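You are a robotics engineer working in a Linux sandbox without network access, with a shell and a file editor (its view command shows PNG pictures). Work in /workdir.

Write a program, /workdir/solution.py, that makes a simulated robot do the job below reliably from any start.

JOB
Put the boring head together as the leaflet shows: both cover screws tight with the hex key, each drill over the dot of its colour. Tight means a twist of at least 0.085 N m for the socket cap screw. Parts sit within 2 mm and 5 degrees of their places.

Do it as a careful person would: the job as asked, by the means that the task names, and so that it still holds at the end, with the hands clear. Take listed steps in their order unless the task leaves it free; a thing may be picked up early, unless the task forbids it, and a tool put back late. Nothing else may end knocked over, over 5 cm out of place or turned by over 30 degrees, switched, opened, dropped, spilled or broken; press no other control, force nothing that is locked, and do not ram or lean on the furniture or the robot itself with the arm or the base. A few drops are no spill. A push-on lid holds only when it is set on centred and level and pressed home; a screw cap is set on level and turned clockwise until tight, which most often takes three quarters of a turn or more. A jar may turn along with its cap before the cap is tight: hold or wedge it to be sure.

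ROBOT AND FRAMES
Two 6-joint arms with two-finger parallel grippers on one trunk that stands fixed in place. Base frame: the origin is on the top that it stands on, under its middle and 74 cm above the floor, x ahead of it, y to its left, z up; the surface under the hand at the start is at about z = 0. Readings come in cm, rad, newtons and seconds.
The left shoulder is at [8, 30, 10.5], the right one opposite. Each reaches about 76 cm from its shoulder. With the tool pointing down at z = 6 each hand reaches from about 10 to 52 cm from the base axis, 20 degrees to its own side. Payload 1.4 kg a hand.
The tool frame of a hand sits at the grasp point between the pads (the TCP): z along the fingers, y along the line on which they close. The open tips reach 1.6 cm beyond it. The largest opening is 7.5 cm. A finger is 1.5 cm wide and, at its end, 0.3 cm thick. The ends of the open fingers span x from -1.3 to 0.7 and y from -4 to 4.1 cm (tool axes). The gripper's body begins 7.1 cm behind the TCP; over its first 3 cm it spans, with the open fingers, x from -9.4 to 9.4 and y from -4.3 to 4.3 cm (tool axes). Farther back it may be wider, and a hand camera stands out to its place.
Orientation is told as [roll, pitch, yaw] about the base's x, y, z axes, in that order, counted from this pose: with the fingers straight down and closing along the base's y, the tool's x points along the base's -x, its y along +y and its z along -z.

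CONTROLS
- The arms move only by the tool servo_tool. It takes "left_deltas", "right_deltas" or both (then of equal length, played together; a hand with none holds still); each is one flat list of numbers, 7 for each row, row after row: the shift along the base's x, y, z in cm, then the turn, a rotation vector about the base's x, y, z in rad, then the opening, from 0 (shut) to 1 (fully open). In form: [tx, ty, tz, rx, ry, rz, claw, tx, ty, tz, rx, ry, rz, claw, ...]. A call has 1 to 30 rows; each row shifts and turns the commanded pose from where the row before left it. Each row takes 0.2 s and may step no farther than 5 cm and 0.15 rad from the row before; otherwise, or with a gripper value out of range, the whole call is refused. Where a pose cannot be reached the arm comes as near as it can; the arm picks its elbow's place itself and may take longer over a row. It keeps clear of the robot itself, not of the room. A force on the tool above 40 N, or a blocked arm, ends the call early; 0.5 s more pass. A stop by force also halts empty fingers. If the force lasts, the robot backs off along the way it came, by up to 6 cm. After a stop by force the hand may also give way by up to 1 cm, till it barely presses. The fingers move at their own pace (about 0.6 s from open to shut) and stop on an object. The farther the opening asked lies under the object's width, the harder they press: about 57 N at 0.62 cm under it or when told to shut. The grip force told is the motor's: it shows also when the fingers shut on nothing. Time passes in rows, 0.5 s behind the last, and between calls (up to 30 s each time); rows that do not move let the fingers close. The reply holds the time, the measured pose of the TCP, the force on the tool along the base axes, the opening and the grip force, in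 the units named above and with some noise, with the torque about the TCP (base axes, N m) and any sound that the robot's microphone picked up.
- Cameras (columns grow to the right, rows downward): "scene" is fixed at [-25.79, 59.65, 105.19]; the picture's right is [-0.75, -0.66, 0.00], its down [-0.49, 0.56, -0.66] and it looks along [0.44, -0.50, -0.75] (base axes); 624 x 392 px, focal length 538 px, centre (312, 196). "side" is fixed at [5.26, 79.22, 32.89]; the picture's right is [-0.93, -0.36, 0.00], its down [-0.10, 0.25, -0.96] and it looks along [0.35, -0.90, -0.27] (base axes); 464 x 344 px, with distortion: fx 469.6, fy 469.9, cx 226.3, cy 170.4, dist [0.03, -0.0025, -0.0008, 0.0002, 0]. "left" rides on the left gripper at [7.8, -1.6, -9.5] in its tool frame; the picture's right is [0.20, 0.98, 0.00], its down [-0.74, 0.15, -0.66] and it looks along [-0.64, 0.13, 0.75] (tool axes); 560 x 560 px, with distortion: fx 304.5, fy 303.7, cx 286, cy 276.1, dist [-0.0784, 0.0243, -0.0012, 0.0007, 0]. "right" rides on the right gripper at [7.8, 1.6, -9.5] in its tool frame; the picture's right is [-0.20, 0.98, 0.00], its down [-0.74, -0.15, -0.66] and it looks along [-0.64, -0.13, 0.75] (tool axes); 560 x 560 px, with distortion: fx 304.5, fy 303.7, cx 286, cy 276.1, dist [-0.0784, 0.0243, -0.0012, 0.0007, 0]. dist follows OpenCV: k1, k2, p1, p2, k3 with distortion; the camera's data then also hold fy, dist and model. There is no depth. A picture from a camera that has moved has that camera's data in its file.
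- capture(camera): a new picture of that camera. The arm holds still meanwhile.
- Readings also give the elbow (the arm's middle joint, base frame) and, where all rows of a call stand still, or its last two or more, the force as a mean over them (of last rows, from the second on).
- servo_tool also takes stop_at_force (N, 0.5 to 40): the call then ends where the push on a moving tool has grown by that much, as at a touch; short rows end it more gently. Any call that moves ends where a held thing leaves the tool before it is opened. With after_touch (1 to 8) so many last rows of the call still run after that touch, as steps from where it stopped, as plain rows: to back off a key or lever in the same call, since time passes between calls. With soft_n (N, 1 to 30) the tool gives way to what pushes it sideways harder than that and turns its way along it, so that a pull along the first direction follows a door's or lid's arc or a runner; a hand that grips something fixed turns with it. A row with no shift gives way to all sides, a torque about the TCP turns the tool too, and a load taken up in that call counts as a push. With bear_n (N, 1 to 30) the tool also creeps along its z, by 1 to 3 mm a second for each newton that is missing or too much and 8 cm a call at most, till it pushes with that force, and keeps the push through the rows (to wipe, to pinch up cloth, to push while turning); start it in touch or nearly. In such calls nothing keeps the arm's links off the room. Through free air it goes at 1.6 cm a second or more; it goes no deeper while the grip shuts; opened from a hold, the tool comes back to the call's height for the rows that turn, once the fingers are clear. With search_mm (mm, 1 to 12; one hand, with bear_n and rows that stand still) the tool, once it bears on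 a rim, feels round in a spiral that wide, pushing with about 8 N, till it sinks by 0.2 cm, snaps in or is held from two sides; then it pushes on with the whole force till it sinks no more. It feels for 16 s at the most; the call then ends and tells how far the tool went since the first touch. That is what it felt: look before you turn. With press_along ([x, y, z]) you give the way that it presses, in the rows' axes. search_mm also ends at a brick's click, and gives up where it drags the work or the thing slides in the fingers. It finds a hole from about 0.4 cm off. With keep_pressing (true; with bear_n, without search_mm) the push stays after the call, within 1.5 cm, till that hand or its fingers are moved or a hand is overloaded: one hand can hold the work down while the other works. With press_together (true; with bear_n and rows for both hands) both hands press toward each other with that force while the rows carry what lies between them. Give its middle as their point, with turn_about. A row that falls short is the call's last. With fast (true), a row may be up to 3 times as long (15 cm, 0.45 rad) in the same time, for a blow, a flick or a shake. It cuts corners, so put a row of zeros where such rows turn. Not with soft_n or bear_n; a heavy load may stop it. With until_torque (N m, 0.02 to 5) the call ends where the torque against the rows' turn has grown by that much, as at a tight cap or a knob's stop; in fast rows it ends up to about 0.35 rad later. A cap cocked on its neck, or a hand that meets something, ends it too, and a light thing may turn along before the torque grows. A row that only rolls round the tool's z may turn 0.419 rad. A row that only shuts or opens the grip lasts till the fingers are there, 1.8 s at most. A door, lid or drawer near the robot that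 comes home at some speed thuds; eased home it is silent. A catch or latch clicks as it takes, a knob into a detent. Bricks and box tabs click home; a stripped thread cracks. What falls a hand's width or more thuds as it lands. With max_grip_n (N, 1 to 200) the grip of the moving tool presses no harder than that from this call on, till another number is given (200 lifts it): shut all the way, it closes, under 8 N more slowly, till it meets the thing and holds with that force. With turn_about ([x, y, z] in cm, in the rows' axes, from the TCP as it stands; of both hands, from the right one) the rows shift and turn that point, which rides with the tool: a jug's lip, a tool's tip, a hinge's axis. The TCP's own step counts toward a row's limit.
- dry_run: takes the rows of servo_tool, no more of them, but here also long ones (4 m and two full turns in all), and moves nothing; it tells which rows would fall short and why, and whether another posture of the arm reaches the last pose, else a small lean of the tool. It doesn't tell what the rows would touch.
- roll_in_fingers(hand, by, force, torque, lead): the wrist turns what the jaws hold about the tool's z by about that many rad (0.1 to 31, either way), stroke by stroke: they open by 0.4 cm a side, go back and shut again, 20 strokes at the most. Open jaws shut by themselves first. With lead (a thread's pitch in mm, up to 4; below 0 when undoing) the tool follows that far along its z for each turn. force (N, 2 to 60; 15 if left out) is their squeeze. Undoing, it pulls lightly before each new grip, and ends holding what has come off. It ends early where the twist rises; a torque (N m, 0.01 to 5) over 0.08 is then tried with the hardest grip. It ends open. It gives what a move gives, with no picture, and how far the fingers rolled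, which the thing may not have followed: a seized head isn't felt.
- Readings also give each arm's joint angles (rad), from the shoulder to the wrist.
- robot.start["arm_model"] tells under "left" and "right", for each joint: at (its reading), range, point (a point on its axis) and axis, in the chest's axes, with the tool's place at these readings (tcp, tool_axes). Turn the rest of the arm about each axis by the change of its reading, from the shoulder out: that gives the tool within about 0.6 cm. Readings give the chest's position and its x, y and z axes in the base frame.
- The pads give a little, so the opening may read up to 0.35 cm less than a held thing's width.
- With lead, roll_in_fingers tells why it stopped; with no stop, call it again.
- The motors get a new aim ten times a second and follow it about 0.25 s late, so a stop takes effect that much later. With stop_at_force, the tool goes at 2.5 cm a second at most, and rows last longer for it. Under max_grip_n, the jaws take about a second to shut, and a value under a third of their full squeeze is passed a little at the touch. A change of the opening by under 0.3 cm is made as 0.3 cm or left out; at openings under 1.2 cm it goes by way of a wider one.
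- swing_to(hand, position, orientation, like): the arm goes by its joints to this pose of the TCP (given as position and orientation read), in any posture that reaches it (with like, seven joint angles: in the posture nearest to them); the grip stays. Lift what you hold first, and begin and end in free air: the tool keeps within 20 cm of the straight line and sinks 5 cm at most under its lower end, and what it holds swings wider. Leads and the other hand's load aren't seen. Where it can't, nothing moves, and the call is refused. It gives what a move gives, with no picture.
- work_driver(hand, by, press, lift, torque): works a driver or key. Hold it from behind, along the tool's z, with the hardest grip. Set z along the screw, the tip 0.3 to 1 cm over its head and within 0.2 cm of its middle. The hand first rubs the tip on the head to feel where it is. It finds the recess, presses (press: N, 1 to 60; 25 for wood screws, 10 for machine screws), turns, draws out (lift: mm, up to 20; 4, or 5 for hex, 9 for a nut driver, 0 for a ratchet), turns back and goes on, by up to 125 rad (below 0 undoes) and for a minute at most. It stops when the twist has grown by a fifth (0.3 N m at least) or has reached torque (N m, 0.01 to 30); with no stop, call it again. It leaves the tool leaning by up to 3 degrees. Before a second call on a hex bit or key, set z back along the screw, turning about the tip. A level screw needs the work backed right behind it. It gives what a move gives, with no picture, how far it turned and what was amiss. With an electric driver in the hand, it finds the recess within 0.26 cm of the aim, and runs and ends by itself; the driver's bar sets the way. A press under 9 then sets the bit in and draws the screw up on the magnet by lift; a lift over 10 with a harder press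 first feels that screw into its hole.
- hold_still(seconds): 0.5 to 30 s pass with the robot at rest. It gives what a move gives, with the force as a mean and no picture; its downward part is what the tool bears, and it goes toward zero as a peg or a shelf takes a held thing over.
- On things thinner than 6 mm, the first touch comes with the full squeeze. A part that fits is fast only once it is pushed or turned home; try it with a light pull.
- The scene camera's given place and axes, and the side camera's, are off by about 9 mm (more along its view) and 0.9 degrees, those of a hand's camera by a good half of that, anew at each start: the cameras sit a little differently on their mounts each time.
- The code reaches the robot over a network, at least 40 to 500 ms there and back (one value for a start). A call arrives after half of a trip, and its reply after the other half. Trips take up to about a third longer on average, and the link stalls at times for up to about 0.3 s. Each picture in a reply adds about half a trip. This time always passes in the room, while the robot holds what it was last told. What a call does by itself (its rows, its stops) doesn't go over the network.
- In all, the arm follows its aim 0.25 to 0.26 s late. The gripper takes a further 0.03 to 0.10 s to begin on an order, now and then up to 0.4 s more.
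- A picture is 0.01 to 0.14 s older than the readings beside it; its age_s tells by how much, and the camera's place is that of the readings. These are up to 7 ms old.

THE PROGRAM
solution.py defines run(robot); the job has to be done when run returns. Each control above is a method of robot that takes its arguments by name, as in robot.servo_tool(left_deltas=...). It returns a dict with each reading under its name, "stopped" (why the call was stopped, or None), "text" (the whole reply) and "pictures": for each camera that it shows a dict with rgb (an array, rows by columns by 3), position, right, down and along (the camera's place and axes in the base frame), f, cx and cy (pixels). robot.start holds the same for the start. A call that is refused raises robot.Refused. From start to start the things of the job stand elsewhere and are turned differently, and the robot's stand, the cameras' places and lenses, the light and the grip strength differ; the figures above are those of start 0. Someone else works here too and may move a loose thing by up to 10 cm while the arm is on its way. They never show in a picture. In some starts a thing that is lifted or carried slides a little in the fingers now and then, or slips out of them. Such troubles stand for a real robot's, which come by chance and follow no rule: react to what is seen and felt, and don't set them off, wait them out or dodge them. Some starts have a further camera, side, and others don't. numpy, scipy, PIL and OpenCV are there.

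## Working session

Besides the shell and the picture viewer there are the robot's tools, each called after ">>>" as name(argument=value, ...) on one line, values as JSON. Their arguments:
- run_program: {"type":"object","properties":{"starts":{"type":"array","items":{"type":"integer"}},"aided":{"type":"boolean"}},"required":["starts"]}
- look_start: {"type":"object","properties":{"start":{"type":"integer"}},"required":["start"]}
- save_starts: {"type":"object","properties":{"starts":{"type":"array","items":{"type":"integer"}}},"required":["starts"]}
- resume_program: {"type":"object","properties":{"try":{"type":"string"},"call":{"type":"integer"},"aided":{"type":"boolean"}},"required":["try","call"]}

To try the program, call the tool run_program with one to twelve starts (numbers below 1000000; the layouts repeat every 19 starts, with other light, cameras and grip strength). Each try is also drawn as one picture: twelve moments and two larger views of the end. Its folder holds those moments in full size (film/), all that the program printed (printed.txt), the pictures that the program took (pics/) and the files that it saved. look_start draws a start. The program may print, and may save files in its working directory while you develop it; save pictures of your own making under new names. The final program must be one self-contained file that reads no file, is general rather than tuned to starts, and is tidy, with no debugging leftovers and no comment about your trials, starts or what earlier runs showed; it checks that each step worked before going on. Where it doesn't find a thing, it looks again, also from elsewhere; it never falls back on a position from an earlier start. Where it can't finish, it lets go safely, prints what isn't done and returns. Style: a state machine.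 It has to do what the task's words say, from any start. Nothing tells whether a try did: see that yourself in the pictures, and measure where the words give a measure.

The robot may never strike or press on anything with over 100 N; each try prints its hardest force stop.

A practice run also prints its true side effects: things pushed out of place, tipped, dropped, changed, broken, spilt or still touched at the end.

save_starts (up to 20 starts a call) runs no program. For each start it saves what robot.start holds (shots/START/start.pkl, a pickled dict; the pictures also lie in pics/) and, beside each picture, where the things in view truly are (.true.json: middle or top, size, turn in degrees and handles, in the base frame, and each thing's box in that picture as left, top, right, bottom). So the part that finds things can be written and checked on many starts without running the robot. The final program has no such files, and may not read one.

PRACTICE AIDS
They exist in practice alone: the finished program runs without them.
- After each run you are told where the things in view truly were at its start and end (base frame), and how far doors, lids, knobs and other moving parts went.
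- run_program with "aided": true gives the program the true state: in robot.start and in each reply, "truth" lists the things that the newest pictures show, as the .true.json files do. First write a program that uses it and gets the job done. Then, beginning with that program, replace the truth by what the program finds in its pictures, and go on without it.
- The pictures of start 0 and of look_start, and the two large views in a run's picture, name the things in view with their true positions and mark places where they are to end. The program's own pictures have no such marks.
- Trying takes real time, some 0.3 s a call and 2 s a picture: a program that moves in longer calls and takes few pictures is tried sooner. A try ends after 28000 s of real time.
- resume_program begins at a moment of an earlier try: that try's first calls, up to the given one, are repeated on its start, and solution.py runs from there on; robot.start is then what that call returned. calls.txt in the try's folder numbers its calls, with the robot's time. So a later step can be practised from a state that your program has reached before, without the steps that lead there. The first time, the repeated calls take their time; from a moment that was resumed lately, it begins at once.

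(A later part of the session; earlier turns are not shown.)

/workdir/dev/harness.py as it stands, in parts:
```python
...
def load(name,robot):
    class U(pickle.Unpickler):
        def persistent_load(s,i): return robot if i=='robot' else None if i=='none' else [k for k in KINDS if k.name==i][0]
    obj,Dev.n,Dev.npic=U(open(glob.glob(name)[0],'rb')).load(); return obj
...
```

```bash
cd /workdir && cat src/g_*.py src/h_*.py src/i_*.py
```

```text
# ---------------------------------------------------------------------------
# The bench: what is known of the things on it, kept up to date from every picture
# ---------------------------------------------------------------------------

SEARCH_X, SEARCH_Y = (-28.0, 24.0), (-54.0, 52.0)
PARKED = {"left": np.array([1.15, -0.1, 1.75, 1.1, 0.0, 0.0]), "right": np.array([-1.15, -0.1, 1.75, 1.1, 0.0, 0.0])}
LOOKOUTS = ((13, 17, 0.0), (20, 20, 0.25), (29, 19, 0.35), (27, 15, 0.0), (38, 15, 0.25), (46, 15, 0.45))   # reach, height and lean of the tool


def is_searched(places):
    """Whether places lie on the part of the table around the mat, and not behind the leaflet."""
    x, y = places[..., 0], places[..., 1]
    return (x > SEARCH_X[0]) & (x < np.where(abs(y) < 24, 17, SEARCH_X[1])) & (y > SEARCH_Y[0]) & (y < SEARCH_Y[1])


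def locate_kit(data):
    """The kit's frame in the base frame, from a picture of a fixed camera, or None."""
    picture, cell, materials = Picture(data), 0.5, (MAT, WOOD, GREEN)
    ground = np.moveaxis(np.mgrid[-25:100:cell, -90:90:cell, 1.5:2], 0, -1)[:, :, 0]
    pixels = picture.project(ground)
    seen = np.dstack([(picture.rate(pixels, m) > 0.3) & picture.shows(pixels, 0) for m in materials]).astype(np.float32)
    plan = np.moveaxis(np.mgrid[-24:24:cell, -50:50:cell, -999:-998], 0, -1)[:, :, 0]
    expected = KIT.materials[KIT.cast(1000 * UP, unit(plan.reshape(-1, 3)))[1]].reshape(plan.shape[:2])
    template = np.dstack([np.where(expected == m, 3.0 if m == GREEN else 1.0, -0.7) for m in materials]).astype(np.float32)
    middle, best = (plan.shape[1] / 2, plan.shape[0] / 2), (-math.inf, None)
    for yaw in np.arange(-0.45, 0.46, 0.05):
        turned = cv2.warpAffine(template, cv2.getRotationMatrix2D(middle, math.degrees(yaw), 1), plan.shape[1::-1])
        _, score, _, (col, row) = cv2.minMaxLoc(cv2.matchTemplate(seen, turned, cv2.TM_CCORR))
        best = max(best, (score, shift(*(ground[row, col] - plan[0, 0])[:2]) @ rz(yaw)), key=lambda pair: pair[0])
    T = best[1]
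    fit = fit_edges(KIT, T, spreads((1, 1, 0.6), (0.01, 0.01, 0.03)), T[:3, 3], [picture], COVER.shape.placed(T @ COVER_STRIPS), (5, 3, 2, 1))
    return shift(*fit.pose[:2, 3]) @ rz(math.atan2(fit.pose[1, 0], fit.pose[0, 0])) if fit.support > 0.3 else None


def at_rest(kind, T, spread):
    """The pose of rest that a part near the pose T is in, and the twists about its middle by which it may differ from that."""
    tilt, heading, middle = angle(T[:3, 2], UP), math.atan2(T[1, 2], T[0, 2]), apply(T, kind.middle)
    for socket in kind.sockets:
        if kind is KEY and tilt < 0.25 and norm(socket[:3, 3] - T[:3, 3]) < 0.8:
            freedom = spreads(0.02, (0.05, 0.05, 0.1))
            freedom[:3] += np.cross(freedom[3:].T, kind.middle - 0.6 * UP).T
            return shift_by(socket[:3, 3] + 0.6 * (UP - T[:3, 2]) - T[:3, 3]) @ T, freedom
        if kind.is_round and tilt < 0.2 and norm(apply(socket, kind.middle) - middle) < 0.45:
            return socket, spreads((0.08, 0.08, 0.03), 0.025)
    for level in (0, MAT_TOP):
        rest = kind.resting(min(kind.tilts, key=lambda t: abs(t - tilt)), heading, (*middle[:2], level))
        if kind.is_round and angle(rest[:3, 2], T[:3, 2]) < 0.2 and abs(apply(rest, kind.middle)[2] - middle[2]) < 0.3:
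            return rest, spreads((spread, spread, 0.02), (0.01, 0.01, 0.6 * spread), rz(heading))
    return T, spreads((spread, spread, 0.1), (0.02, 0.02, 0.08) if tilt < 0.3 else (0.05, 0.12, 0.25), rz(heading))


def fit_resting(kind, T, spread, picture, others, sigmas):
    guess, freedom = at_rest(kind, T, spread)
    return fit_edges(kind.shape, guess, freedom, apply(guess, kind.middle), [picture], others, sigmas)


class Spotter:
    """Finds parts in a picture where the known things don't explain its colours."""

    def __init__(self, picture, fixtures, parts):
        self.picture, self.known = picture, fixtures + parts
        backdrop = picture.likelihood[[MAT, WOOD, WHITE]].max(0) + 0.03
        self.evidence = {m: np.log((picture.likelihood[m] + 0.03) / backdrop).clip(-0.4 if m in (STEEL, HOLE) else -1.5, 1.5)
                         for m in (BRASS, RED, BLACK, YELLOW, STEEL, HOLE)}
        self.free = np.ones(picture.sight.shape, np.uint8)
        for solid in fixtures:
            if solid[3] == WOOD and solid[2].max() < BACKDROP_SIZE:
                self.paint(Shape([solid]).outline, 0)
                self.paint(Shape([solid]).outline * (1, 1, 0) + UP * (solid[1][2, 3] + solid[2][2]), 1, 0)
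        self.cover_up([solid for solid in self.known if solid[3] not in (MAT, WOOD, UNKNOWN)])
        self.free[picture.sight < FAR] = 0

    def paint(self, points, value, rim=4):
        points = points[apply(inv(self.picture.pose), points)[:, 2] > 1]
        if len(points):
            hull = cv2.convexHull(np.rint(self.picture.project(points)).astype(np.int32))
            cv2.fillConvexPoly(self.free, hull, value)
            cv2.polylines(self.free, [hull], True, 0, max(rim, 1))

    def cover_up(self, solids):
        for solid in solids:
            self.paint(Shape([solid]).outline, 0)

    def blobs(self, colour):
        """The middles and masks of the unexplained patches of a colour on the bench, the largest first."""
        mask = (self.evidence[colour] > 0.9) & (self.picture.likelihood[colour] > 0.15) & (self.free > 0)
        _, labels, stats, centres = cv2.connectedComponentsWithStats(cv2.morphologyEx(mask.astype(np.uint8), cv2.MORPH_CLOSE, np.ones((3, 3))))
        places = self.picture.on_plane(centres[1:], 3.5)
        distances = norm(places - self.picture.eye)
        areas = stats[1:, cv2.CC_STAT_AREA] * (distances / self.picture.f) ** 2
        good = (areas > 0.25) & (areas < 30) & (distances < 55) & is_searched(places)
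        return [(centres[k + 1], labels == k + 1) for k in np.argsort(-areas * good)[:12] if good[k]]

    def guesses(self, kind, pixel):
        """The poses at rest in which a part would show its colour at a pixel."""
        coloured = kind.shape.frames[kind.shape.materials[:-1] == kind.colour, :3, 3].mean(0)
        for tilt in kind.tilts:
            upright = kind.resting(tilt, 0, (0, 0, 0))
            place = self.picture.on_plane(pixel, apply(upright, coloured)[2] + MAT_TOP)
            for level in {round(ground_under(place + step), 1) for step in 0.7 * np.vstack([np.eye(3)[:2], -np.eye(3)[:2]])}:
                for heading in np.arange(0, 2 * math.pi, math.pi / 8) if 0 < tilt < math.pi else (0.0,):
                    mark = apply(rz(heading) @ upright, coloured)
                    yield shift_by(self.picture.on_plane(pixel, mark[2] + level) - mark) @ rz(heading) @ upright

    def rate(self, kind, T, play):
        """How much of the picture a part explains at the best of a few small shifts, and that pose.

        It is 0 unless the part shows its colour and what is around it doesn't.
        """
        picture, shape = self.picture, Shape(kind.shape.placed(T))
        pixels = picture.project(apply(T, kind.shape.outline))
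        if picture.shows(pixels, FAR / 2).mean() < 0.8:
            return 0.0, T
        spacing = max(1.2, math.sqrt(np.prod(np.ptp(pixels, axis=0)) / 400))
        low, high = pixels.min(0) - 4 * spacing, pixels.max(0) + 4 * spacing
        grid = np.moveaxis(np.mgrid[low[0]:high[0]:spacing, low[1]:high[1]:spacing], 0, -1)
        materials = shape.materials[shape.cast(picture.eye, picture.rays(grid.reshape(-1, 2)))[1]].reshape(grid.shape[:2])
        inside = (materials != UNKNOWN).astype(np.uint8)
        around = grid[cv2.dilate(inside, np.ones((7, 7))) > cv2.dilate(inside, np.ones((3, 3)))]
        grid, materials = grid[inside > 0], materials[inside > 0]
        shifts = np.mgrid[-3:4, -3:4, 0:1].reshape(3, -1).T * play / 3
        moves = picture.project(apply(T, kind.middle) + shifts) - picture.project(apply(T, kind.middle))
        votes = np.zeros((len(moves), len(grid)))
        for material in set(materials):
            where = picture.index(grid[materials == material] + moves[:, None])
            votes[:, materials == material] = self.evidence[material][where] * self.free[where]
        best, where = votes.sum(1).argmax(), picture.index(around + moves[votes.sum(1).argmax()])
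        shown = votes[best, materials == kind.colour].sum() > 0.45 * (materials == kind.colour).sum()
        alone = (self.evidence[kind.colour][where] > 0.3)[self.free[where] > 0].sum() < 0.2 * self.free[where].sum()
        return shown * alone * votes[best].sum() * spacing ** 2, shift_by(shifts[best]) @ T

    def confirm(self, rated, spread):
        """The part whose edges and colours fit best, out of rows of score, pose and kind; or None."""
        best, best_merit = None, 0
        top = sorted(rated, key=lambda row: -row[0])[:4]
        for score, T, kind in top:
            if score > 0.75 * top[0][0] > 0:
                fit = fit_resting(kind, T, spread, self.picture, self.known, (3, 1.5, 1))
                merit = fit.support * score * (1.15 if abs(angle(fit.pose[:3, 2], UP) - kind.tilts[0]) < 0.3 else 1)
                has_room = spread < 0.2 or Shape(self.known).distance(apply(fit.pose, kind.shape.outline), 1).min() > -0.25
                if fit.support > 0.63 and fit.count >= 20 and fit.strain < 4 and has_room and merit > best_merit:
                    best, best_merit = Part(kind, fit.pose, seen_from=norm(apply(fit.pose, kind.middle) - self.picture.eye)), merit
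        if best:
            self.known = self.known + best.solids
            self.cover_up(best.solids)
        return best

    def parts(self):
        kinds = [kind for kind in KINDS if kind is not COVER]
        found = [self.confirm([(*self.rate(kind, T, 0.15), kind)], 0.1) for kind in kinds for T in kind.sockets
                 if norm(T[:3, 3] - self.picture.eye) < 50 and abs(Shape(self.known).distance(apply(T, kind.middle + UP * 0.7), 1)) > 0.5]
        for colour in (BRASS, YELLOW, RED, BLACK):
            for pixel, patch in self.blobs(colour):
                if self.free[patch].mean() > 0.5:
                    found.append(self.confirm([(*self.rate(kind, T, 0.3 * kind.width + 0.2), kind) for kind in kinds if kind.colour == colour
                                               for T in self.guesses(kind, pixel)], 0.25))
        return [part for part in found if part]


class Bench:
    def __init__(self, robot, kit_in_base):
        self.hands = [Hand(robot, name, kit_in_base) for name in ("left", "right")]
        self.fixtures = KIT.solids + LEAFLET + Shape(ROBOT_FEET).placed(inv(kit_in_base))
        self.parts = [Part(COVER, COVER_STRIPS)]
        self.midway = inv(kit_in_base)[1, 3]    # the y between the two arms
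        self.redness = np.zeros(len(DOTS))
        self.surveyed = False
        self.cells = np.mgrid[SEARCH_X[0]:SEARCH_X[1]:2, SEARCH_Y[0]:SEARCH_Y[1]:2].reshape(2, -1).T
        self.cells = np.c_[self.cells, [ground_under(cell) + 0.4 for cell in self.cells]]
        off_mat = np.maximum(abs(self.cells[:, :2] - (0, np.mean(MAT_Y))) - (MAT_X[1], np.ptp(MAT_Y) / 2), 0)
        self.interest = np.exp(-norm(off_mat) / 4) * is_searched(self.cells) * np.where(self.cells[:, 2] > 1.5, 0.4, 1)
        self.interest *= Shape(self.fixtures + self.solids()).distance(self.cells + UP * 0.6, 1) > 0
        self.unseen = self.interest.copy()

    def solids(self, without=None):
        return [solid for part in self.parts if part is not without for solid in part.solids]

    def room(self, without=None):
        """Everything that a hand has to keep off. Loose parts get a skin, as they tip over at a touch."""
        solids = self.fixtures + ([] if self.surveyed else [box((-20, 17), (-45, 45), (0, 10.5), UNKNOWN)])
        for part in self.parts:
            if part is not without:
                solids += [(is_round, frame, size + (0 if part.seated else 0.25), material)
                           for is_round, frame, size, material in part.solids if size.min() > 0.02]
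        return Shape(solids)

    def stopovers(self, part):
        """Poses at which a part can be set down for a while: in free sockets, and on free spots of the mat."""
        kind, others = part.kind, Shape(self.solids(part))
        yield from (T for T in kind.sockets if others.distance(T[:3, 3] + UP * 1.5, 1) > 0.9)
        spots = np.mgrid[MAT_X[0] + 3:0, MAT_Y[0] + 3:MAT_Y[1] - 3, 2:3].reshape(3, -1).T
        things = Shape([solid for solid in self.room(part).solids if solid[2].max() < 30])
        space = things.distance(spots, 6) - (0 if kind.is_round else 3)
        for y in (-16, -8, 0, 8, 16):
            best = (np.minimum(space, 4.5) - 0.15 * abs(spots[:, 1] - y - self.midway)).argmax()
            if space[best] > 2.5:
                for tilt in kind.stopover_tilts:
                    for heading in np.arange(0, 2 * math.pi, math.pi / 4) if tilt else (0,):
                        yield kind.resting(tilt, heading, (*spots[best, :2], MAT_TOP))

    def travel(self, hand, goal, without=None):
        """Takes a hand to joint angles by a clear way, after parking the other one."""
        for other in self.hands:
            if other is not hand and abs(other.joints - PARKED[other.name]).max() > 0.15:
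                self.follow(other, find_route(self.room(), other, PARKED[other.name]))
        self.follow(hand, find_route(self.room(without), hand, goal))

    def follow(self, hand, path):
        """The last stretch is a call of its own where it leads close to things: it starts from where the arm truly got."""
        gone = sweep(path)
        tight = clearance(self.room(), hand, path[-1:], hand.balls())[0] < BERTH
        for leg in np.split(path[1:], [np.searchsorted(gone[1:], gone[-1] - 3.5)] if tight else []):
            if len(leg) and hand.drive(leg):
                raise Trouble(f"the {hand.name} hand met something on its way")

    def look(self, hand):
        """Takes a picture, finds the camera's pose from the kit, and what the hand holds in it."""
        picture = hand.capture()
        calibration = hand.calibration
        picture.pose = hand.pose @ calibration.mount
        covariance = calibration.uncertainty(hand.joints, hand.ways)
        doubt = math.sqrt(np.trace(covariance[3:, 3:])) * picture.f
        others = self.fixtures[len(KIT.solids):] + self.solids()
        if hand.held:
            others += hand.held.kind.shape.placed(hand.pose @ hand.held.pose)
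        if doubt > 6:
            T = fit_colours(KIT, np.eye(4), np.linalg.cholesky(covariance), picture.eye, picture, others)
            picture.pose = inv(T) @ picture.pose
        fit = fit_edges(KIT, np.eye(4), 2.5 * np.linalg.cholesky(covariance), picture.eye, [picture], others, (6, 3, 2, 1) if doubt > 2 else (2.5, 1.5, 1))
        picture.trusted = doubt < 4
        if fit.support > 0.55 and fit.count > (300 if doubt > 6 else 60):
            picture.pose, picture.trusted = inv(fit.pose) @ picture.pose, True
            calibration.learn(hand.joints, hand.ways, picture.pose, fit.covariance)
        else:
            picture.pose = hand.pose @ calibration.mount
        return picture

    def take_stock(self, picture):
        """Follows the loose parts that a picture should show, forgets those that are gone and adds new ones."""
        if not picture.trusted:
            return
        doubted = {}
        for part in [part for part in self.parts if not part.seated]:
            distance = norm(part.middle - picture.eye)
            fit = fit_resting(part.kind, part.pose, 0.4, picture, self.fixtures + self.solids(part), (4, 2, 1))
            if fit.count >= 20 and fit.support > 0.63 and distance < max(part.seen_from * 1.1, 20):
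                part.pose, part.seen_from = fit.pose, distance
            elif fit.count >= 20 and fit.support < 0.63:
                doubted[part] = fit.support < 0.45 and fit.count >= 35 and distance < 40
        sure = [solid for part in self.parts if part not in doubted or part.kind is COVER for solid in part.solids]
        for found in Spotter(picture, self.fixtures, sure).parts():
            same = [part for part in doubted if part.kind.colour == found.kind.colour and norm(part.middle - found.middle) < 2.2]
            if all(doubted[part] or found.seen_from < 1.3 * part.seen_from for part in same):
                doubted.update((part, True) for part in same)
                self.parts.append(found)
        for part in [part for part, gone in doubted.items() if gone]:
            self.parts.remove(part)
        scene = Shape(self.fixtures + self.solids())
        clear = self.in_sight(picture, scene, self.cells)
        framed = picture.shows(picture.project(self.cells), FAR / 2)
        self.unseen *= 1 - np.where(clear, 0.85, 0.3 * framed) * self.view_quality(picture, self.cells)
        clear = self.in_sight(picture, scene, DOTS) & (unit(picture.eye - DOTS)[:, 0] < -0.25)
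        pixels = picture.project(DOTS[clear])
        self.redness[clear] += picture.rate(pixels, RED) - picture.rate(pixels, BLACK)

    @staticmethod
    def in_sight(picture, scene, points):
        distance = norm(points - picture.eye)
        return picture.shows(picture.project(points), distance) & (scene.cast(picture.eye, unit(points - picture.eye))[0] > distance - 0.1)

    @staticmethod
    def view_quality(picture, points):
        toward = picture.eye - points
        return np.interp(norm(toward), (35, 55), (1, 0)) * np.interp(unit(toward)[:, 2], (0.35, 0.6), (0, 1))

    def best_lookout(self, sample):
        """The hand and the joint angles from which most of what is still unseen shows, for the least travel."""
        room, best = self.room(), (0.0, None, None)
        cells, unseen = self.cells[self.unseen > 0.01], self.unseen[self.unseen > 0.01]
        for hand in self.hands:
            poses = np.array([rz(azimuth) @ shift(reach, 0, height - 10.5) @ ry(-lean) @ rz(roll) @ DOWN for reach, height, lean in LOOKOUTS
                              for azimuth in np.arange(-1.2, 1.21, 0.3) for roll in (-0.7, 0, 0.7)])
            joints = inverse(poses)
            joints = joints[(joint_margin(joints) > JOINT_RESERVE) & (clearance(room, hand, joints, hand.balls()) >= BERTH - 0.2)]
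            sample.pose = hand.calibration.mount
            for q, T in zip(joints, hand.calibration.tool(joints)):
                sample.pose = T @ hand.calibration.mount
                gain = unseen @ (self.view_quality(sample, cells) * sample.shows(sample.project(cells), FAR / 2))
                best = max(best, (gain * (abs(q - hand.joints).max() > 0.2) / (3 + abs(q - hand.joints).max()), hand, q), key=lambda row: row[0])
        return best


# ---------------------------------------------------------------------------
# Taking a part up and setting it down
# ---------------------------------------------------------------------------

# Where, around the place of a hole, a part is tried one after another
TRIALS = [(0.0, 0.0)] * 2 + [(r * math.cos(2.4 * k), r * math.sin(2.4 * k)) for k, r in enumerate(np.linspace(0.07, 0.22, 12))]


def find_held(bench, hand, picture):
    """Refits the held part to a picture. Tells whether it is still between the fingers."""
    kind, tool = hand.held.kind, picture.pose @ inv(hand.calibration.mount)
    guess, others = tool @ hand.held.pose, bench.fixtures + bench.solids()
    pivot, downward = apply(guess, UP * kind.hold), np.r_[UP - tool[:3, 1] * tool[2, 1], 0, 0, 0]
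    firm = fit_edges(kind.shape, guess, spreads(0.025, 0.008, tool), pivot, [picture], others, (2, 1))
    slid = fit_edges(kind.shape, guess, np.c_[spreads((0.07, 0.04, 0.07), (0.012, 0.15, 0.012), tool), 0.4 * downward], pivot,
                     [picture], others, (12, 6, 3, 1.5, 1))
    fit = firm if firm.support > slid.support - 0.12 and firm.strain < 5 else slid
    if fit.support > 0.45:
        hand.held.pose = inv(tool) @ fit.pose
    return fit.support > 0.45


def look_at_held(bench, hand):
    picture = bench.look(hand)
    if not find_held(bench, hand, picture):
        raise Trouble(f"the {hand.held.kind.name} is not as it should be in the {hand.name} hand")


def take_up(bench, part, carry):
    hand, kind = carry.hand, part.kind

    def grasp(height):
        return shift(z=height) @ aligned(kind, part.pose, carry.take) @ inv(carry.hold)

    def check():
        before = part.pose
        bench.take_stock(bench.look(hand))
        if part not in bench.parts or norm(part.pose[:3, 3] - before[:3, 3]) > 1.0:
            raise Trouble(f"the {kind.name} is not where it was")

    hand.open_to(kind.opening)
    bench.travel(hand, hand.joints_for(grasp(kind.lift)))
    check()
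    hand.settle(grasp(kind.lift), 0.25, tries=2)
    hand.move_to(grasp(0.3))
    check()
    hand.settle(grasp(0), 0.1, tries=3)
    hold = inv(hand.pose) @ aligned(kind, part.pose, carry.take)
    hand.open_to(0)
    if not -0.4 < hand.width - kind.width < 0.25:
        trouble = Trouble(f"the fingers closed to {hand.width:.2f} cm on the {kind.name}")
        hand.open_to(kind.opening)
        hand.move_to(grasp(kind.lift))
        raise trouble
    hand.held = Part(kind, shift(y=-apply(hold, UP * kind.hold)[1]) @ hold)
    bench.parts.remove(part)
    hand.move_to(shift(z=kind.lift) @ hand.pose)


def bring_over(bench, hand, T, height):
    """Brings the held part to a height straight over a pose."""
    def tool(z):
        return shift(z=z) @ T @ inv(hand.held.pose)

    look_at_held(bench, hand)
    bench.travel(hand, hand.joints_for(tool(hand.held.kind.lift)))
    look_at_held(bench, hand)
    hand.settle(tool(hand.held.kind.lift), 0.25, tries=2)
    hand.move_to(tool(height))
    look_at_held(bench, hand)


def insert(hand, T, depth):
    """Dips the held part at the mouth of a hole, here and there, till it sinks in, and pushes it down to the pose T."""
    def tool(x, y, z):
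        return shift(x, y, z) @ T @ inv(hand.held.pose)

    def where():
        return (hand.pose @ hand.held.pose)[:3, 3] - T[:3, 3]

    for x, y in TRIALS:
        hand.move_to(tool(x, y, depth + 0.3))
        hand.move_to(tool(x, y, depth - 0.7), step=0.3, touching=True)
        if where()[2] < depth - 0.3:
            hand.move_to(tool(*where()[:2], -0.5), step=0.5, touching=True)
            if where()[2] < 0.2:
                hand.move_to(tool(*(where() - 0.15 * UP)), touching=True)
                return
    hand.move_to(tool(0, 0, depth + 0.5))
    raise Trouble(f"the {hand.held.kind.name} does not go in")


def let_go(bench, hand):
    """Opens the fingers, withdraws and looks at the part that was left."""
    part = Part(hand.held.kind, hand.pose @ hand.held.pose)
    hand.held = None
    hand.open_to(part.kind.opening)
    bench.parts.append(part)
    hand.move_to(shift(z=part.kind.lift) @ hand.pose)
    bench.take_stock(bench.look(hand))
    return part


def set_down(hand, T):
    hand.move_to(shift(z=-0.2) @ T @ inv(hand.held.pose), step=0.3, touching=True)


# ---------------------------------------------------------------------------
# Driving a screw with the key
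# ---------------------------------------------------------------------------

SIXTH_TURN = math.pi / 3
SOCKET_DEPTH = 0.37
KEY_PRESS = 0.8         # how far below the head's top the key's tip is sent


class Driver:
    """Turns a screw home stroke by stroke, drawing the key out of the socket for each way back."""

    def __init__(self, bench, hand, screw):
        self.bench, self.hand = bench, hand
        self.centre = np.array([0.0, min(SCREW_HOLES, key=lambda y: abs(y - screw.pose[1, 3]))])
        self.top = screw.pose[2, 3] + SCREW.length      # of the head, as the key's tip reads on it
        self.start, self.stroke = self.longest_stroke(hand, hand.held.pose, self.centre)
        self.spin, self.misses, self.strokes = self.start, 0, 0

    @staticmethod
    def longest_stroke(hand, hold, centre):
        """The key's spin at the start of the longest stroke that the arm can make, and that stroke; None if it can make none."""
        spins = np.arange(48) * SIXTH_TURN / 8
        poses = shift(*centre, np.array([4.8, 6.4]))[:, None] @ rz(spins) @ inv(hold)
        margins = joint_margin(hand.calibration.joints(poses)).min(0)
        for sixths in (3, 2, 1):
            worst = np.min([np.roll(margins, k) for k in range(8 * sixths + 1)], 0)
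            if worst.max() > 0.04:
                return spins[worst.argmax()], sixths * SIXTH_TURN
        return None

    def tool(self, place, height, spin):
        return shift(*place, height) @ rz(spin) @ inv(self.hand.held.pose)

    @property
    def tip(self):
        return (self.hand.pose @ self.hand.held.pose)[:3, 3]

    @property
    def engaged(self):
        return -0.55 < self.tip[2] - self.top < -0.22 and norm(self.tip[:2] - self.centre) < 0.35

    def turn(self, place, height, spin, **options):
        path = [self.hand.joints_for(T) for T in self.tool(place, height, np.linspace(self.spin, spin, 20)[1:])]
        stopped, self.spin = self.hand.drive(path, turn=0.14, touching=True, **options), spin
        if stopped:
            T = self.hand.pose @ self.hand.held.pose
            self.spin += math.remainder(math.atan2(T[1, 0], T[0, 0]) - spin, 2 * math.pi)
        return stopped

    def dip(self, place):
        self.hand.settle(self.tool(place, self.top + 0.4, self.spin), 0.06, tries=3)
        self.hand.move_to(self.tool(place, self.top - KEY_PRESS, self.spin), step=0.4, touching=True)

    def draw_out(self):
        self.hand.move_to(self.tool(self.centre, self.top + 0.6, self.spin))

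    def feel_top(self):
        self.dip(self.centre + (0.3, 0))
        self.top = self.tip[2]
        self.draw_out()

    def make_stroke(self):
        """Tells whether the stroke ended on a rise of the twist."""
        look_at_held(self.bench, self.hand)
        place = self.centre + TRIALS[self.misses % len(TRIALS)]
        self.dip(place)
        landed = self.tip[:2]
        stiff = self.turn(place, self.top - KEY_PRESS, self.start - SIXTH_TURN, until_torque=0.12)
        if not self.engaged:
            self.misses += 1
            return False
        self.centre = self.centre + (landed - self.centre) * (0.5 if self.strokes else 1)
        self.misses, self.strokes = 0, self.strokes + 1
        if not stiff and self.stroke > SIXTH_TURN:
            stiff = self.turn(self.centre, self.top - KEY_PRESS, self.start - self.stroke, until_torque=0.12)
        if self.engaged:
            self.top = self.tip[2] + SOCKET_DEPTH
        return bool(stiff)

    def go_back(self):
        self.draw_out()
        self.turn(self.centre, self.top + 0.6, self.start)
```

```bash
cd /workdir && for f in core harness e1 e2 e3 plan0 rep ov walk stock fake; do echo "#### $f"; cat dev/$f.py; done; cat solution.py; ls runs
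```

```text
#### core
import glob,pickle,sys,os,time
for _f in sorted(glob.glob('/workdir/src/[a-y]_*.py')):
    exec(compile(open(_f).read(),_f,'exec'),globals())
np.set_printoptions(precision=2,suppress=True,linewidth=170)
cv2.setNumThreads(1)
from mont import mont
ORIG={0:(37.5,-5),3:(32.5,5),18:(32.5,5),4:(32.5,-10),5:(37.5,0),7:(32.5,-5),9:(37.5,10),10:(32.5,10),13:(32.5,10),15:(32.5,10),16:(37.5,-5)}
def overlay(pic,fits,scale=1,crop=None):
    im=cv2.resize((255*(pic.rgb[:,:,::-1]/255)**0.75).astype(np.uint8),None,fx=scale,fy=scale,interpolation=cv2.INTER_CUBIC)
    for fit in fits:
        if not hasattr(fit,'marks'): mark(fit)
        for p,px,s in fit.marks:
            if p!=id(pic): continue
            for q,w in zip(px,s):
                c=tuple(np.rint((q+0.5)*scale-0.5).astype(int)); cv2.circle(im,c,0 if scale<3 else 1,(0,255,0) if w>0.4 else (0,0,255),-1)
    if crop is not None: x0,y0,x1,y1=[int(max(0,c)*scale) for c in crop]; im=im[y0:y1,x0:x1]
    return im
def mark(fit): fit.marks=[(id(m.picture),m.picture.project(apply(fit.pose,m.points)),m.pull(fit.pose,0.7)[1]) for m in fit.matches]
def ph(T):
    "place, tilt, heading"
    return f"[{T[0,3]:.2f} {T[1,3]:.2f} {T[2,3]:.2f}] t{math.degrees(angle(T[:3,2],UP)):.1f} h{math.degrees(math.atan2(T[1,2],T[0,2])):.0f}"
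def dd(A,B):
    d=difference(A,B); return f"{d[:3]} {np.degrees(d[3:]).round(1)}"
#### harness
import core, traceback
from core import *
class Dev:
    all=[]; n=0; npic=0; pic=None; fits=[]; out='.'; t=0; draw=True; verbose=True; file=sys.stdout
class Recorder:
    def __init__(s,robot):
        s._r=robot; s.start=robot.start; s.Refused=robot.Refused; s._f=open('calls.pkl','wb'); s._dump('start',{},robot.start)
    def _dump(s,name,kw,r):
        r=dict(r); r['pictures']={k:{**v,'rgb':cv2.imencode('.png',v['rgb'])[1]} for k,v in (r.get('pictures') or {}).items()}
        pickle.dump((name,kw,r),s._f); s._f.flush()
    def __getattr__(s,name):
        def call(**kw):
            r=getattr(s._r,name)(**kw); s._dump(name,kw,r); after(name,kw,r); return r
        return call
def after(name,kw,r):
    Dev.n+=1; Dev.t=r.get('time_s',Dev.t)
    ex=[l for l in r.get('text','').split('\n') if ('reach' in l or 'short' in l or 'would meet' in l or 'sound' in l)]
    if ex or r.get('stopped'): dbg(f'  !! {name}',r.get('stopped'),[e[:200] for e in ex])
def dbg(*a):
    if Dev.verbose: print(f'#{Dev.n} p{Dev.npic} {Dev.t:.0f}s',*a,flush=True,file=Dev.file)
def records(run):
    f=open(glob.glob(f'/workdir/runs/{run}*/calls.pkl')[0],'rb')
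    while True:
        try: name,kw,r=pickle.load(f)
        except EOFError: return
        for v in r['pictures'].values(): v['rgb']=cv2.imdecode(v['rgb'],1)
        yield name,kw,r
class End(BaseException): pass
class Replayer:
    class Refused(Exception): pass
    def __init__(s,run,skip=0):
        s._g=records(run); s.start=next(s._g)[2]
        for _ in range(skip): next(s._g)
    def __getattr__(s,name):
        def call(**kw):
            try: n,k,r=next(s._g)
            except StopIteration: raise End('log ends')
            if n!=name: raise End(f'diverged at {Dev.n}: {n} recorded, {name} called')
            after(name,kw,r); return r
        return call
def flush():
    if Dev.pic is not None and Dev.draw:
        os.makedirs(Dev.out+'/ov',exist_ok=True); cv2.imwrite(f'{Dev.out}/ov/{Dev.npic:03d}.jpg',overlay(Dev.pic,Dev.fits,2,(20,20,600,430)),[cv2.IMWRITE_JPEG_QUALITY,88])
    Dev.pic=None; Dev.fits=[]
_fe=core.fit_edges
def fe(shape,*a,**k):
    f=_fe(shape,*a,**k)
    if Dev.draw: mark(f); Dev.fits.append(f)
    f.shape=shape; Dev.last=f; Dev.all=Dev.all[-5:]+[f]; return f
core.fit_edges=fit_edges=fe
_cap=Hand.capture
def cap(self):
    flush(); Dev.npic+=1; Dev.pic=_cap(self); return Dev.pic
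Hand.capture=cap
_learn=Calibration.learn
def learn(self,q,ways,camera,cov):
    T=self.tool(q,ways); Dev.innov=dd(camera@inv(self.mount),T)+f' s{Dev.last.support:.2f} n{Dev.last.count}'; _learn(self,q,ways,camera,cov)
Calibration.learn=learn
_look=Bench.look
def look(self,hand,*a,**k):
    Dev.innov=None; p=_look(self,hand,*a,**k)
    if Dev.verbose>1 or Dev.innov is None: dbg('look',hand.name,Dev.innov or f'no kit fit s{Dev.last.support:.2f} n{Dev.last.count}')
    return p
Bench.look=look
def save(obj,name):
    import io
    class P(pickle.Pickler):
        def persistent_id(s,o):
            if isinstance(o,(Recorder,Replayer)): return 'robot'
            if isinstance(o,Kind): return o.name
            if isinstance(o,(Picture,Fit)): return 'none'
    with open(name,'wb') as f: P(f).dump((obj,Dev.n,Dev.npic))
def load(name,robot):
    class U(pickle.Unpickler):
        def persistent_load(s,i): return robot if i=='robot' else None if i=='none' else [k for k in KINDS if k.name==i][0]
    obj,Dev.n,Dev.npic=U(open(glob.glob(name)[0],'rb')).load(); return obj
def launch(robot,main):
    t=time.time(); Dev.file=open('log.txt','w')
    try: main(Recorder(robot))
    except Exception: traceback.print_exc(file=sys.stdout)
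    flush(); print(f'real {time.time()-t:.0f}s cpu {time.process_time():.0f}s calls {Dev.n} pics {Dev.npic}')
def replay(run,main,skip=0):
    Dev.out='/workdir/v'
    try: main(Replayer(run,skip))
    except End as e: print(e)
    flush()
def resume(name,robot):
    b=load('/workdir/runs/'+name,robot); bench=b[0] if isinstance(b,tuple) else b
    if 'left_position' in robot.start:
        for h in bench.hands:
            old=h.joints; h.note(robot.start)
            if abs(h.joints-old).max()>0.003: h.aim=h.joints
    return b
#### e1
from harness import *
def survey(robot):
    b=Bench(robot,locate_kit(robot.start['pictures']['scene']))
    sample=Picture(robot.start['pictures']['left']); sample.pose=b.hands[0].calibration.mount; hide_behind_gripper(sample,7.5)
    for k in range(20):
        gain,hand,q=b.best_lookout(sample)
        b.travel(hand,q); p=b.look(hand); b.take_stock(p)
        n=[sum(p.kind is k for p in b.parts) for k in KINDS]
        if Dev.verbose>1: dbg(f'gain {gain:.1f}',q,n)
        if all(a>=k.count for a,k in zip(n,KINDS)) and all(len(h.calibration.sights)>=3 for h in b.hands): break
    b.surveyed=True
    return b
def main(robot):
    Dev.verbose=2
    b=survey(robot)
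    save(b,'bench.pkl'); print(Dev.n,b.redness)
    for p in b.parts: print(p.kind.name,p.middle,ph(p.pose),round(p.seen_from))
if __name__=='__main__': replay(sys.argv[1],main)
#### e2
from harness import *
from e1 import survey
def rd(h):
    r=h.reply; return f"F{np.array(r[h.name+'_wrist_force'])} T{np.array(r[h.name+'_torque'])} w{h.width:.2f} g{r[h.name+'_grip_force']}"
def held(h): return ph(h.pose@h.held.pose)
def say(h):
    dbg('   text:',' | '.join(l for l in h.reply['text'].split('\n') if not l.startswith(('left_','right_','time_s','chest')))[:400])
_fh=core.find_held
def fh(b,h,p):
    old=h.held.pose; ok=_fh(b,h,p); f,g=Dev.all[-2:]; k=shift(z=h.held.kind.hold)
    dbg('held',ok,f'firm s{f.support:.2f} n{f.count} e{f.strain:.1f} slid s{g.support:.2f} {dd(g.pose@k,f.pose@k)}',dd(h.held.pose@k,old@k),held(h)); return ok
core.find_held=fh
_mv=Hand.move_to
def mv(h,T,**o):
    _mv(h,T,**o)
    if o.get('touching') and h.held: dbg('  touch',(T@h.held.pose)[:3,3],held(h),rd(h))
Hand.move_to=mv
def prune(b):
    b.parts=[p for p in b.parts if not (p.kind is BLACK_DRILL and angle(p.pose[:3,2],UP)>0.5) and not (p.kind is SCREW and 6<p.middle[0]<15 and abs(p.middle[1])<13.5)]
from plan0 import desc
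def carry(b,part,goal,depth):
  while True:
    ch=plan_carries(b.room(part),b.hands,part.kind,part.pose,goal,b.stopovers(part)); c=ch[0]; h=c.hand
    dbg('CARRY',part.kind.name,ph(part.pose),desc(ch))
    take_up(b,part,c); dbg('taken',rd(h))
    if len(ch)==1: break
    bring_over(b,h,c.put,0.4); set_down(h,c.put); part=let_go(b,h); prune(b); dbg('left',ph(part.pose),part in b.parts)
  bring_over(b,h,c.put,depth+0.4); save((b,c),f'over{Dev.n}.pkl')
  insert(h,c.put,depth)
  p=let_go(b,h); dbg('left',ph(p.pose),p in b.parts); p.seated=True; prune(b)
  if p not in b.parts: b.parts.append(p)
  p.pose=goal
  save(b,f's{Dev.n}.pkl')
def main(robot):
    Dev.verbose=1
    b=load('/workdir/runs/009_start3/s1.pkl',robot)
    for h in b.hands: h.aim=h.joints
    for n,(kind,goal) in list(enumerate(PLACES))[1:7]:
        part=min([p for p in b.parts if p.kind is kind and not p.seated],key=lambda p:norm(p.middle-goal[:3,3]))
        carry(b,part,goal,1.06 if kind is SPINDLE else 3.15)
#### e3
from e2 import *
_t=Driver.turn
def t(d,*a,**o):
    s=_t(d,*a,**o)
    if o: dbg('  turned',bool(s),held(d.hand),f'top {d.top:.2f} c{d.centre}',rd(d.hand),d.hand.joints[5].round(2))
    return s
Driver.turn=t
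def drive(b,h,screw):
    d=Driver(b,h,screw); dbg(d.start,d.stroke)
    b.travel(h,h.joints_for(d.tool(d.centre,d.top+1.5,d.start))); look_at_held(b,h); d.feel_top()
    for k in range(40):
        if d.make_stroke(): break
        d.go_back()
    return d
def main(robot):
    Dev.verbose=1
    b=resume('017_start3/s313.pkl',robot); h=b.hands[1]
    for p in b.parts:
        if p.kind is SCREW and p.seated: p.pose=shift(0,p.pose[1,3],4.0)
    key=[p for p in b.parts if p.kind is KEY][0]
    holds=holds_of(KEY)
    costs=station_costs(b.room(key),h,KEY,key.pose[None],holds); dbg(costs,ph(key.pose))
    c=Carry(h,holds[costs.argmin()],key.pose,None,0)
    take_up(b,key,c); dbg('taken',rd(h),ph(key.pose)); look_at_held(b,h); dbg(h.held.pose)
    d=drive(b,h,[p for p in b.parts if p.kind is SCREW and p.seated and p.pose[1,3]<0][0])
    h.move_to(d.tool(d.centre,d.top-KEY_PRESS,d.spin),touching=True)
    for k in range(25):
        d.turn(d.centre,d.top-KEY_PRESS,d.spin-0.04); T=h.pose@h.held.pose
        dbg(f'a {d.spin:.3f} is {math.atan2(T[1,0],T[0,0]):.3f}',held(h),rd(h))
        if h.reply['right_torque'][2]>1.2 or h.reply['stopped'] or h.joints[5]<-2: break
    say(h); b.look(h)
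#### plan0
from harness import *
import json
NAMES={'geared spindle':SPINDLE,'socket cap screw':SCREW,'red dowel drill':RED_DRILL,'black dowel drill':BLACK_DRILL,'brass index pin':PIN,'yellow t-handle hex key':KEY,'gear cover plate':COVER}
def truth_parts(things,org):
    out=[]
    for t in things:
        k=NAMES.get(t['name'])
        if k is None: continue
        c=np.array(t['centre'])-(*org,0)
        if k is COVER: T=shift(*c)@rz(math.radians(t['yaw']+90))@shift(z=-0.4)
        elif k is KEY: T=shift(*c)@rz(math.radians(t['yaw']+90))@shift(z=-4.5)
        else: T=shift(*c)@rz(math.radians(t['yaw']))@ry(math.radians(t['tilt']))@shift(z=-k.length/2)
        out.append(Part(k,T))
    return out
def layout(n):
    s=pickle.load(open(f'/workdir/shots/{n}/start.pkl','rb'))
    class R: start=s
    org=ORIG.get(n%19,(37.5,5)); b=Bench(R,shift(*org)); b.surveyed=True; things={}
    for f in glob.glob(f'/workdir/shots/{n}/pics/*.true.json'):
        for t in json.load(open(f))['things']: things[(t['name'],tuple(t['centre']))]=t
    b.parts=truth_parts(things.values(),org)
    if not any(p.kind is KEY for p in b.parts): b.parts.append(Part(KEY,KEY.sockets[0]))
    for p in b.parts:
        if p.kind is SCREW and angle(p.pose[:3,2],UP)>1: p.pose=SCREW.resting(1.428,math.atan2(p.pose[1,2],p.pose[0,2]),(*p.middle[:2],ground_under(p.middle)))
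    return b
def desc(chain):
    if chain is None: return 'NONE'
    return ' > '.join(f"{c.hand.name[0]} lean{math.degrees(math.atan2(c.hold[0,2],-c.hold[2,2])):.0f} c{c.cost-CARRY_COST:.1f}"+(f" @{ph(c.put)}" if c is not chain[-1] else '') for c in chain)
if __name__=='__main__':
  for n in map(int,sys.argv[1:]):
    b=layout(n); print('LAYOUT',n,ORIG.get(n,(37.5,5))); t=time.time()
    for place in PLACES:
        kind,goal=place
        cands=sorted([p for p in b.parts if p.kind is kind and not p.seated],key=lambda p:norm(p.middle-goal[:3,3]))
        for p in cands:
            ch=plan_carries(b.room(p),b.hands,kind,p.pose,goal,b.stopovers(p))
            if ch is None or len(ch)>1 or sum(c.cost for c in ch)>CARRY_COST+2: print('  ',kind.name,ph(p.pose),'->',goal[1,3],desc(ch))
            if ch: p.pose=goal; p.seated=True; break
    print(f'  {time.time()-t:.0f}s')
#### rep
from harness import *
a,b=int(sys.argv[2]),int(sys.argv[3])
for i,(name,kw,r) in enumerate(records(sys.argv[1])):
    if a<=i<=b:
        h='left' if any('left' in str(k)+str(v)[:6] for k,v in kw.items()) else 'right'
        d=np.array(kw.get(h+'_deltas',[0]*7)).reshape(-1,7)
        print(i,name,h,len(d),d[:,:6].sum(0),round(d[-1,6],2),{k:v for k,v in kw.items() if 'deltas' not in k},r.get('time_s'),r.get(h+'_position'),'w',r.get(h+'_gripper_width'),'g',r.get(h+'_grip_force'),'F',r.get(h+'_wrist_force'),r.get(h+'_torque'),r.get('stopped') or '')
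#### ov
import sys,glob,cv2
from mont import mont
run=sys.argv[1]; d='/workdir/v' if run=='v' else glob.glob(f'/workdir/runs/{run}*')[0]
idx=[int(a) for a in sys.argv[2].split(',')]; cols=int(sys.argv[3]); sc=float(sys.argv[4])
ims=[cv2.imread(f'{d}/ov/{i:03d}.jpg') for i in idx]
if len(sys.argv)>5: x0,y0,x1,y1=map(int,sys.argv[5].split(',')); ims=[i[y0:y1,x0:x1] for i in ims]
mont(ims,cols,'/workdir/v/a.png',sc,idx)
#### walk
from harness import *
def walk(run,pkl=None,stock=True):
    g=records(run)
    class R:
        start=next(g)[2]
        def capture(camera): return R.pic
    b=load(glob.glob(f'/workdir/runs/{pkl}')[0],R) if pkl else Bench(R,locate_kit(R.start['pictures']['scene']))
    if isinstance(b,tuple): b=b[0]
    Dev.draw=False; Dev.verbose=0
    for h in b.hands: h.held=None
    for name,kw,r in g:
        if name!='capture':
            if 'left_position' in r:
                for h in b.hands: h.note(r)
            continue
        R.pic=r; h=[h for h in b.hands if h.name==kw['camera']][0]; h.mount_fits=max(h.mount_fits,6) if h.width<2 else h.mount_fits
        p=b.look(h)
        if stock: b.take_stock(p)
        yield b,h,p
def residuals(kind,f,p):
    m=f.matches[0]; gap,sure=m.pull(f.pose,1.5); P=m.points; r=np.hypot(P[:,0],P[:,1]); base=p.project(apply(f.pose,P))
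    dr=((p.project(apply(f.pose,P*(1.01,1.01,1)))-base)*m.across).sum(1)/(0.01*r); dz=((p.project(apply(f.pose,P+(0,0,0.01)))-base)*m.across).sum(1)/0.01
    return P,r,gap,sure,dr,dz
#### stock
from harness import *
run=sys.argv[1]; show=[int(a) for a in sys.argv[2].split(',')] if len(sys.argv)>2 else []
Dev.out='/workdir/v'; g=records(run)
class R:
    start=next(g)[2]
    def capture(camera): return R.pic
b=Bench(R,locate_kit(R.start['pictures']['scene']))
for name,kw,r in g:
    if name!='capture':
        for h in b.hands: h.note(r)
        continue
    R.pic=r; h=[h for h in b.hands if h.name==kw['camera']][0]; p=b.look(h); old=list(b.parts); t=time.time(); k=len(Dev.fits); b.take_stock(p)
    if Dev.npic in show: print([(f.support.__round__(2),f.count,round(float(f.strain),1),f.pose[:2,3]) for f in Dev.fits[k:] if f.count])
    s=''.join(f' +{q.kind.name}{q.middle.round(1)}t{math.degrees(angle(q.pose[:3,2],UP)):.0f}' for q in b.parts if q not in old)+''.join(f' -{q.kind.name}{q.middle.round(1)}' for q in old if q not in b.parts)
    if s: print(Dev.npic,f'{time.time()-t:.1f}s',s)
    if Dev.npic>=(int(sys.argv[3]) if len(sys.argv)>3 else 20): break
flush(); print([sum(p.kind is k for p in b.parts) for k in KINDS])
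#### fake
from harness import *
s=pickle.load(open('../shots/3/start.pkl','rb'))
class R: start=s
t=time.time(); b=Bench(R,locate_kit(s['pictures']['scene'])); print(time.time()-t)
sample=Picture(s['pictures']['left']); sample.pose=b.hands[0].calibration.mount; hide_behind_gripper(sample,7.5)
t=time.time(); g,h,q=b.best_lookout(sample); print(g,h.name,q,time.time()-t)
for h in b.hands:
    t=time.time(); p=find_route(b.room(),h,PARKED[h.name]); print(len(p),time.time()-t,h.calibration.tool(p[::12])[:,:3,3], clearance(b.room(),h,p[::6],h.balls()))
import sys; sys.path.insert(0,'/workdir/dev')
from e3 import *
def run(robot): launch(robot,main)
002_start13
003_start0
004_start0
005_start18
005_start3
006_start10
006_start13
006_start15
007_start19
007_start32
008_start1
009_start2
009_start3
010_start3
011_start3
012_start3
013_start3
014_start3
015_start3
016_start3
017_start3
018_start3
019_start3
020_start3
021_start3
022_start3
023_start3
024_start3
025_start3
026_start3
027_start3
```

View /workdir/start0/pics/000_scene.png

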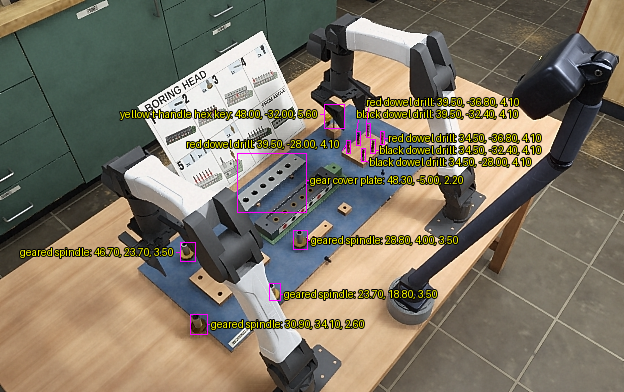

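```bash
cd /workdir && ls v; ls runs/027_start3 runs/008_start1; cat dev/leaf.py; python - <<'E'
import json
t=json.load(open('/workdir/shots/2/pics/000_scene.true.json')) if False else None
import glob
f=glob.glob('/workdir/shots/2/pics/*scene*.true.json')[0]
for t in json.load(open(f))['things']: print({k:v for k,v in t.items() if k!='box'})
E
```

```text
a.png
all.txt
b.png
ov
s0.png
s18.png
s9.png
runs/008_start1:
calls.pkl
calls.txt
film
film.png
log.txt
ov
pics
printed.txt
s0.pkl
solution.py

runs/027_start3:
calls.pkl
calls.txt
film
film.png
log.txt
ov
pics
printed.txt
solution.py
from dims import *
DK={**D0,**pickle.load(open('dims.pkl','rb'))[0]}
print({k:round(float(v),2) for k,v in DK.items()})
O={0:(37.5,-5),3:(32.5,5),18:(32.5,5),4:(32.5,-10),5:(37.5,0),7:(32.5,-5),9:(37.5,10),10:(32.5,10),13:(32.5,10),15:(32.5,10),16:(37.5,-5)}
ims=[]
for i in (0,3,4,9):
    s=pickle.load(open(f'../shots/{i}/start.pkl','rb')); p=Picture(s['pictures']['scene']).classify(); o=O.get(i,(37.5,5)); p.pose=shift(-o[0],-o[1],0)@p.told_pose
    K=kit(DK); f=fit_edges(K,np.eye(4),np.diag([1,1,1,.015,.015,.015]),p.pose[:3,3],[p],sigmas=(8,4,2,1)); print(f.support)
    im=overlay(p,[f],1.5); p.pose=inv(f.pose)@p.pose
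    for c,r,zs in (((6,30),5,(0,7,14)),((6,-30),5,(0,7,14)),((0,0),5,(0,))):
      for z in zs:
        a=np.linspace(0,6.28,30); P=np.c_[c[0]-o[0]+r*np.cos(a),c[1]-o[1]+r*np.sin(a),a*0+z]
        cv2.polylines(im,[np.rint(p.project(P)*1.5).astype(np.int32)],True,(255,0,255),1)
    ims.append(im[45:-45,150:-100])
mont(ims,2,'../v/a.png')
{'name': 'geared spindle', 'centre': [45.8, 36.6, 3.5], 'size': [3.2, 3.2, 5.2], 'yaw': -171.0, 'tilt': 0, 'foot_top_z': [0.9, 6.1]}
{'name': 'red dowel drill', 'centre': [39.5, -18.0, 4.1], 'size': [1.0, 1.0, 5.7], 'yaw': -90.0, 'tilt': 0, 'foot_top_z': [1.2, 6.9]}
{'name': 'geared spindle', 'centre': [46.4, 20.8, 3.5], 'size': [3.2, 3.2, 5.2], 'yaw': 102.0, 'tilt': 0, 'foot_top_z': [0.9, 6.1]}
{'name': 'black dowel drill', 'centre': [39.5, -22.4, 4.1], 'size': [1.0, 1.0, 5.7], 'yaw': -90.0, 'tilt': 0, 'foot_top_z': [1.2, 6.9]}
{'name': 'geared spindle', 'centre': [52.2, 29.6, 3.5], 'size': [3.2, 3.2, 5.2], 'yaw': 167.0, 'tilt': 0, 'foot_top_z': [0.9, 6.1]}
{'name': 'red dowel drill', 'centre': [34.5, -26.8, 4.1], 'size': [1.0, 1.0, 5.7], 'yaw': -90.0, 'tilt': 0, 'foot_top_z': [1.2, 6.9]}
{'name': 'geared spindle', 'centre': [38.9, 41.6, 3.5], 'size': [3.2, 3.2, 5.2], 'yaw': 27.0, 'tilt': 0, 'foot_top_z': [0.9, 6.1]}
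{'name': 'black dowel drill', 'centre': [34.5, -18.0, 4.1], 'size': [1.0, 1.0, 5.7], 'yaw': -90.0, 'tilt': 0, 'foot_top_z': [1.2, 6.9]}
{'name': 'geared spindle', 'centre': [22.1, 2.7, 3.5], 'size': [3.2, 3.2, 5.2], 'yaw': -29.0, 'tilt': 0, 'foot_top_z': [0.9, 6.1]}
{'name': 'red dowel drill', 'centre': [39.5, -26.8, 4.1], 'size': [1.0, 1.0, 5.7], 'yaw': -90.0, 'tilt': 0, 'foot_top_z': [1.2, 6.9]}
{'name': 'geared spindle', 'centre': [26.3, 16.2, 3.5], 'size': [3.2, 3.2, 5.2], 'yaw': -18.0, 'tilt': 0, 'foot_top_z': [0.9, 6.1]}
{'name': 'black dowel drill', 'centre': [34.5, -22.4, 4.1], 'size': [1.0, 1.0, 5.7], 'yaw': -90.0, 'tilt': 0, 'foot_top_z': [1.2, 6.9]}
{'name': 'gear cover plate', 'centre': [48.3, 5.0, 2.2], 'size': [25.0, 5.4, 0.8], 'yaw': -89.0, 'tilt': 0, 'foot_top_z': [1.8, 2.6]}
{'name': 'brass index pin', 'centre': [26.4, 20.4, 3.4], 'size': [1.4, 1.4, 4.9], 'yaw': -5.0, 'tilt': 0, 'foot_top_z': [0.9, 5.8]}
{'name': 'socket cap screw', 'centre': [49.3, -16.3, 1.3], 'size': [1.0, 1.0, 2.0], 'yaw': -6.0, 'tilt': 80, 'foot_top_z': [0.5, 2.1]}
{'name': 'socket cap screw', 'centre': [24.2, 29.3, 1.3], 'size': [1.0, 1.0, 2.0], 'yaw': 88.0, 'tilt': 80, 'foot_top_z': [0.5, 2.1]}
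```

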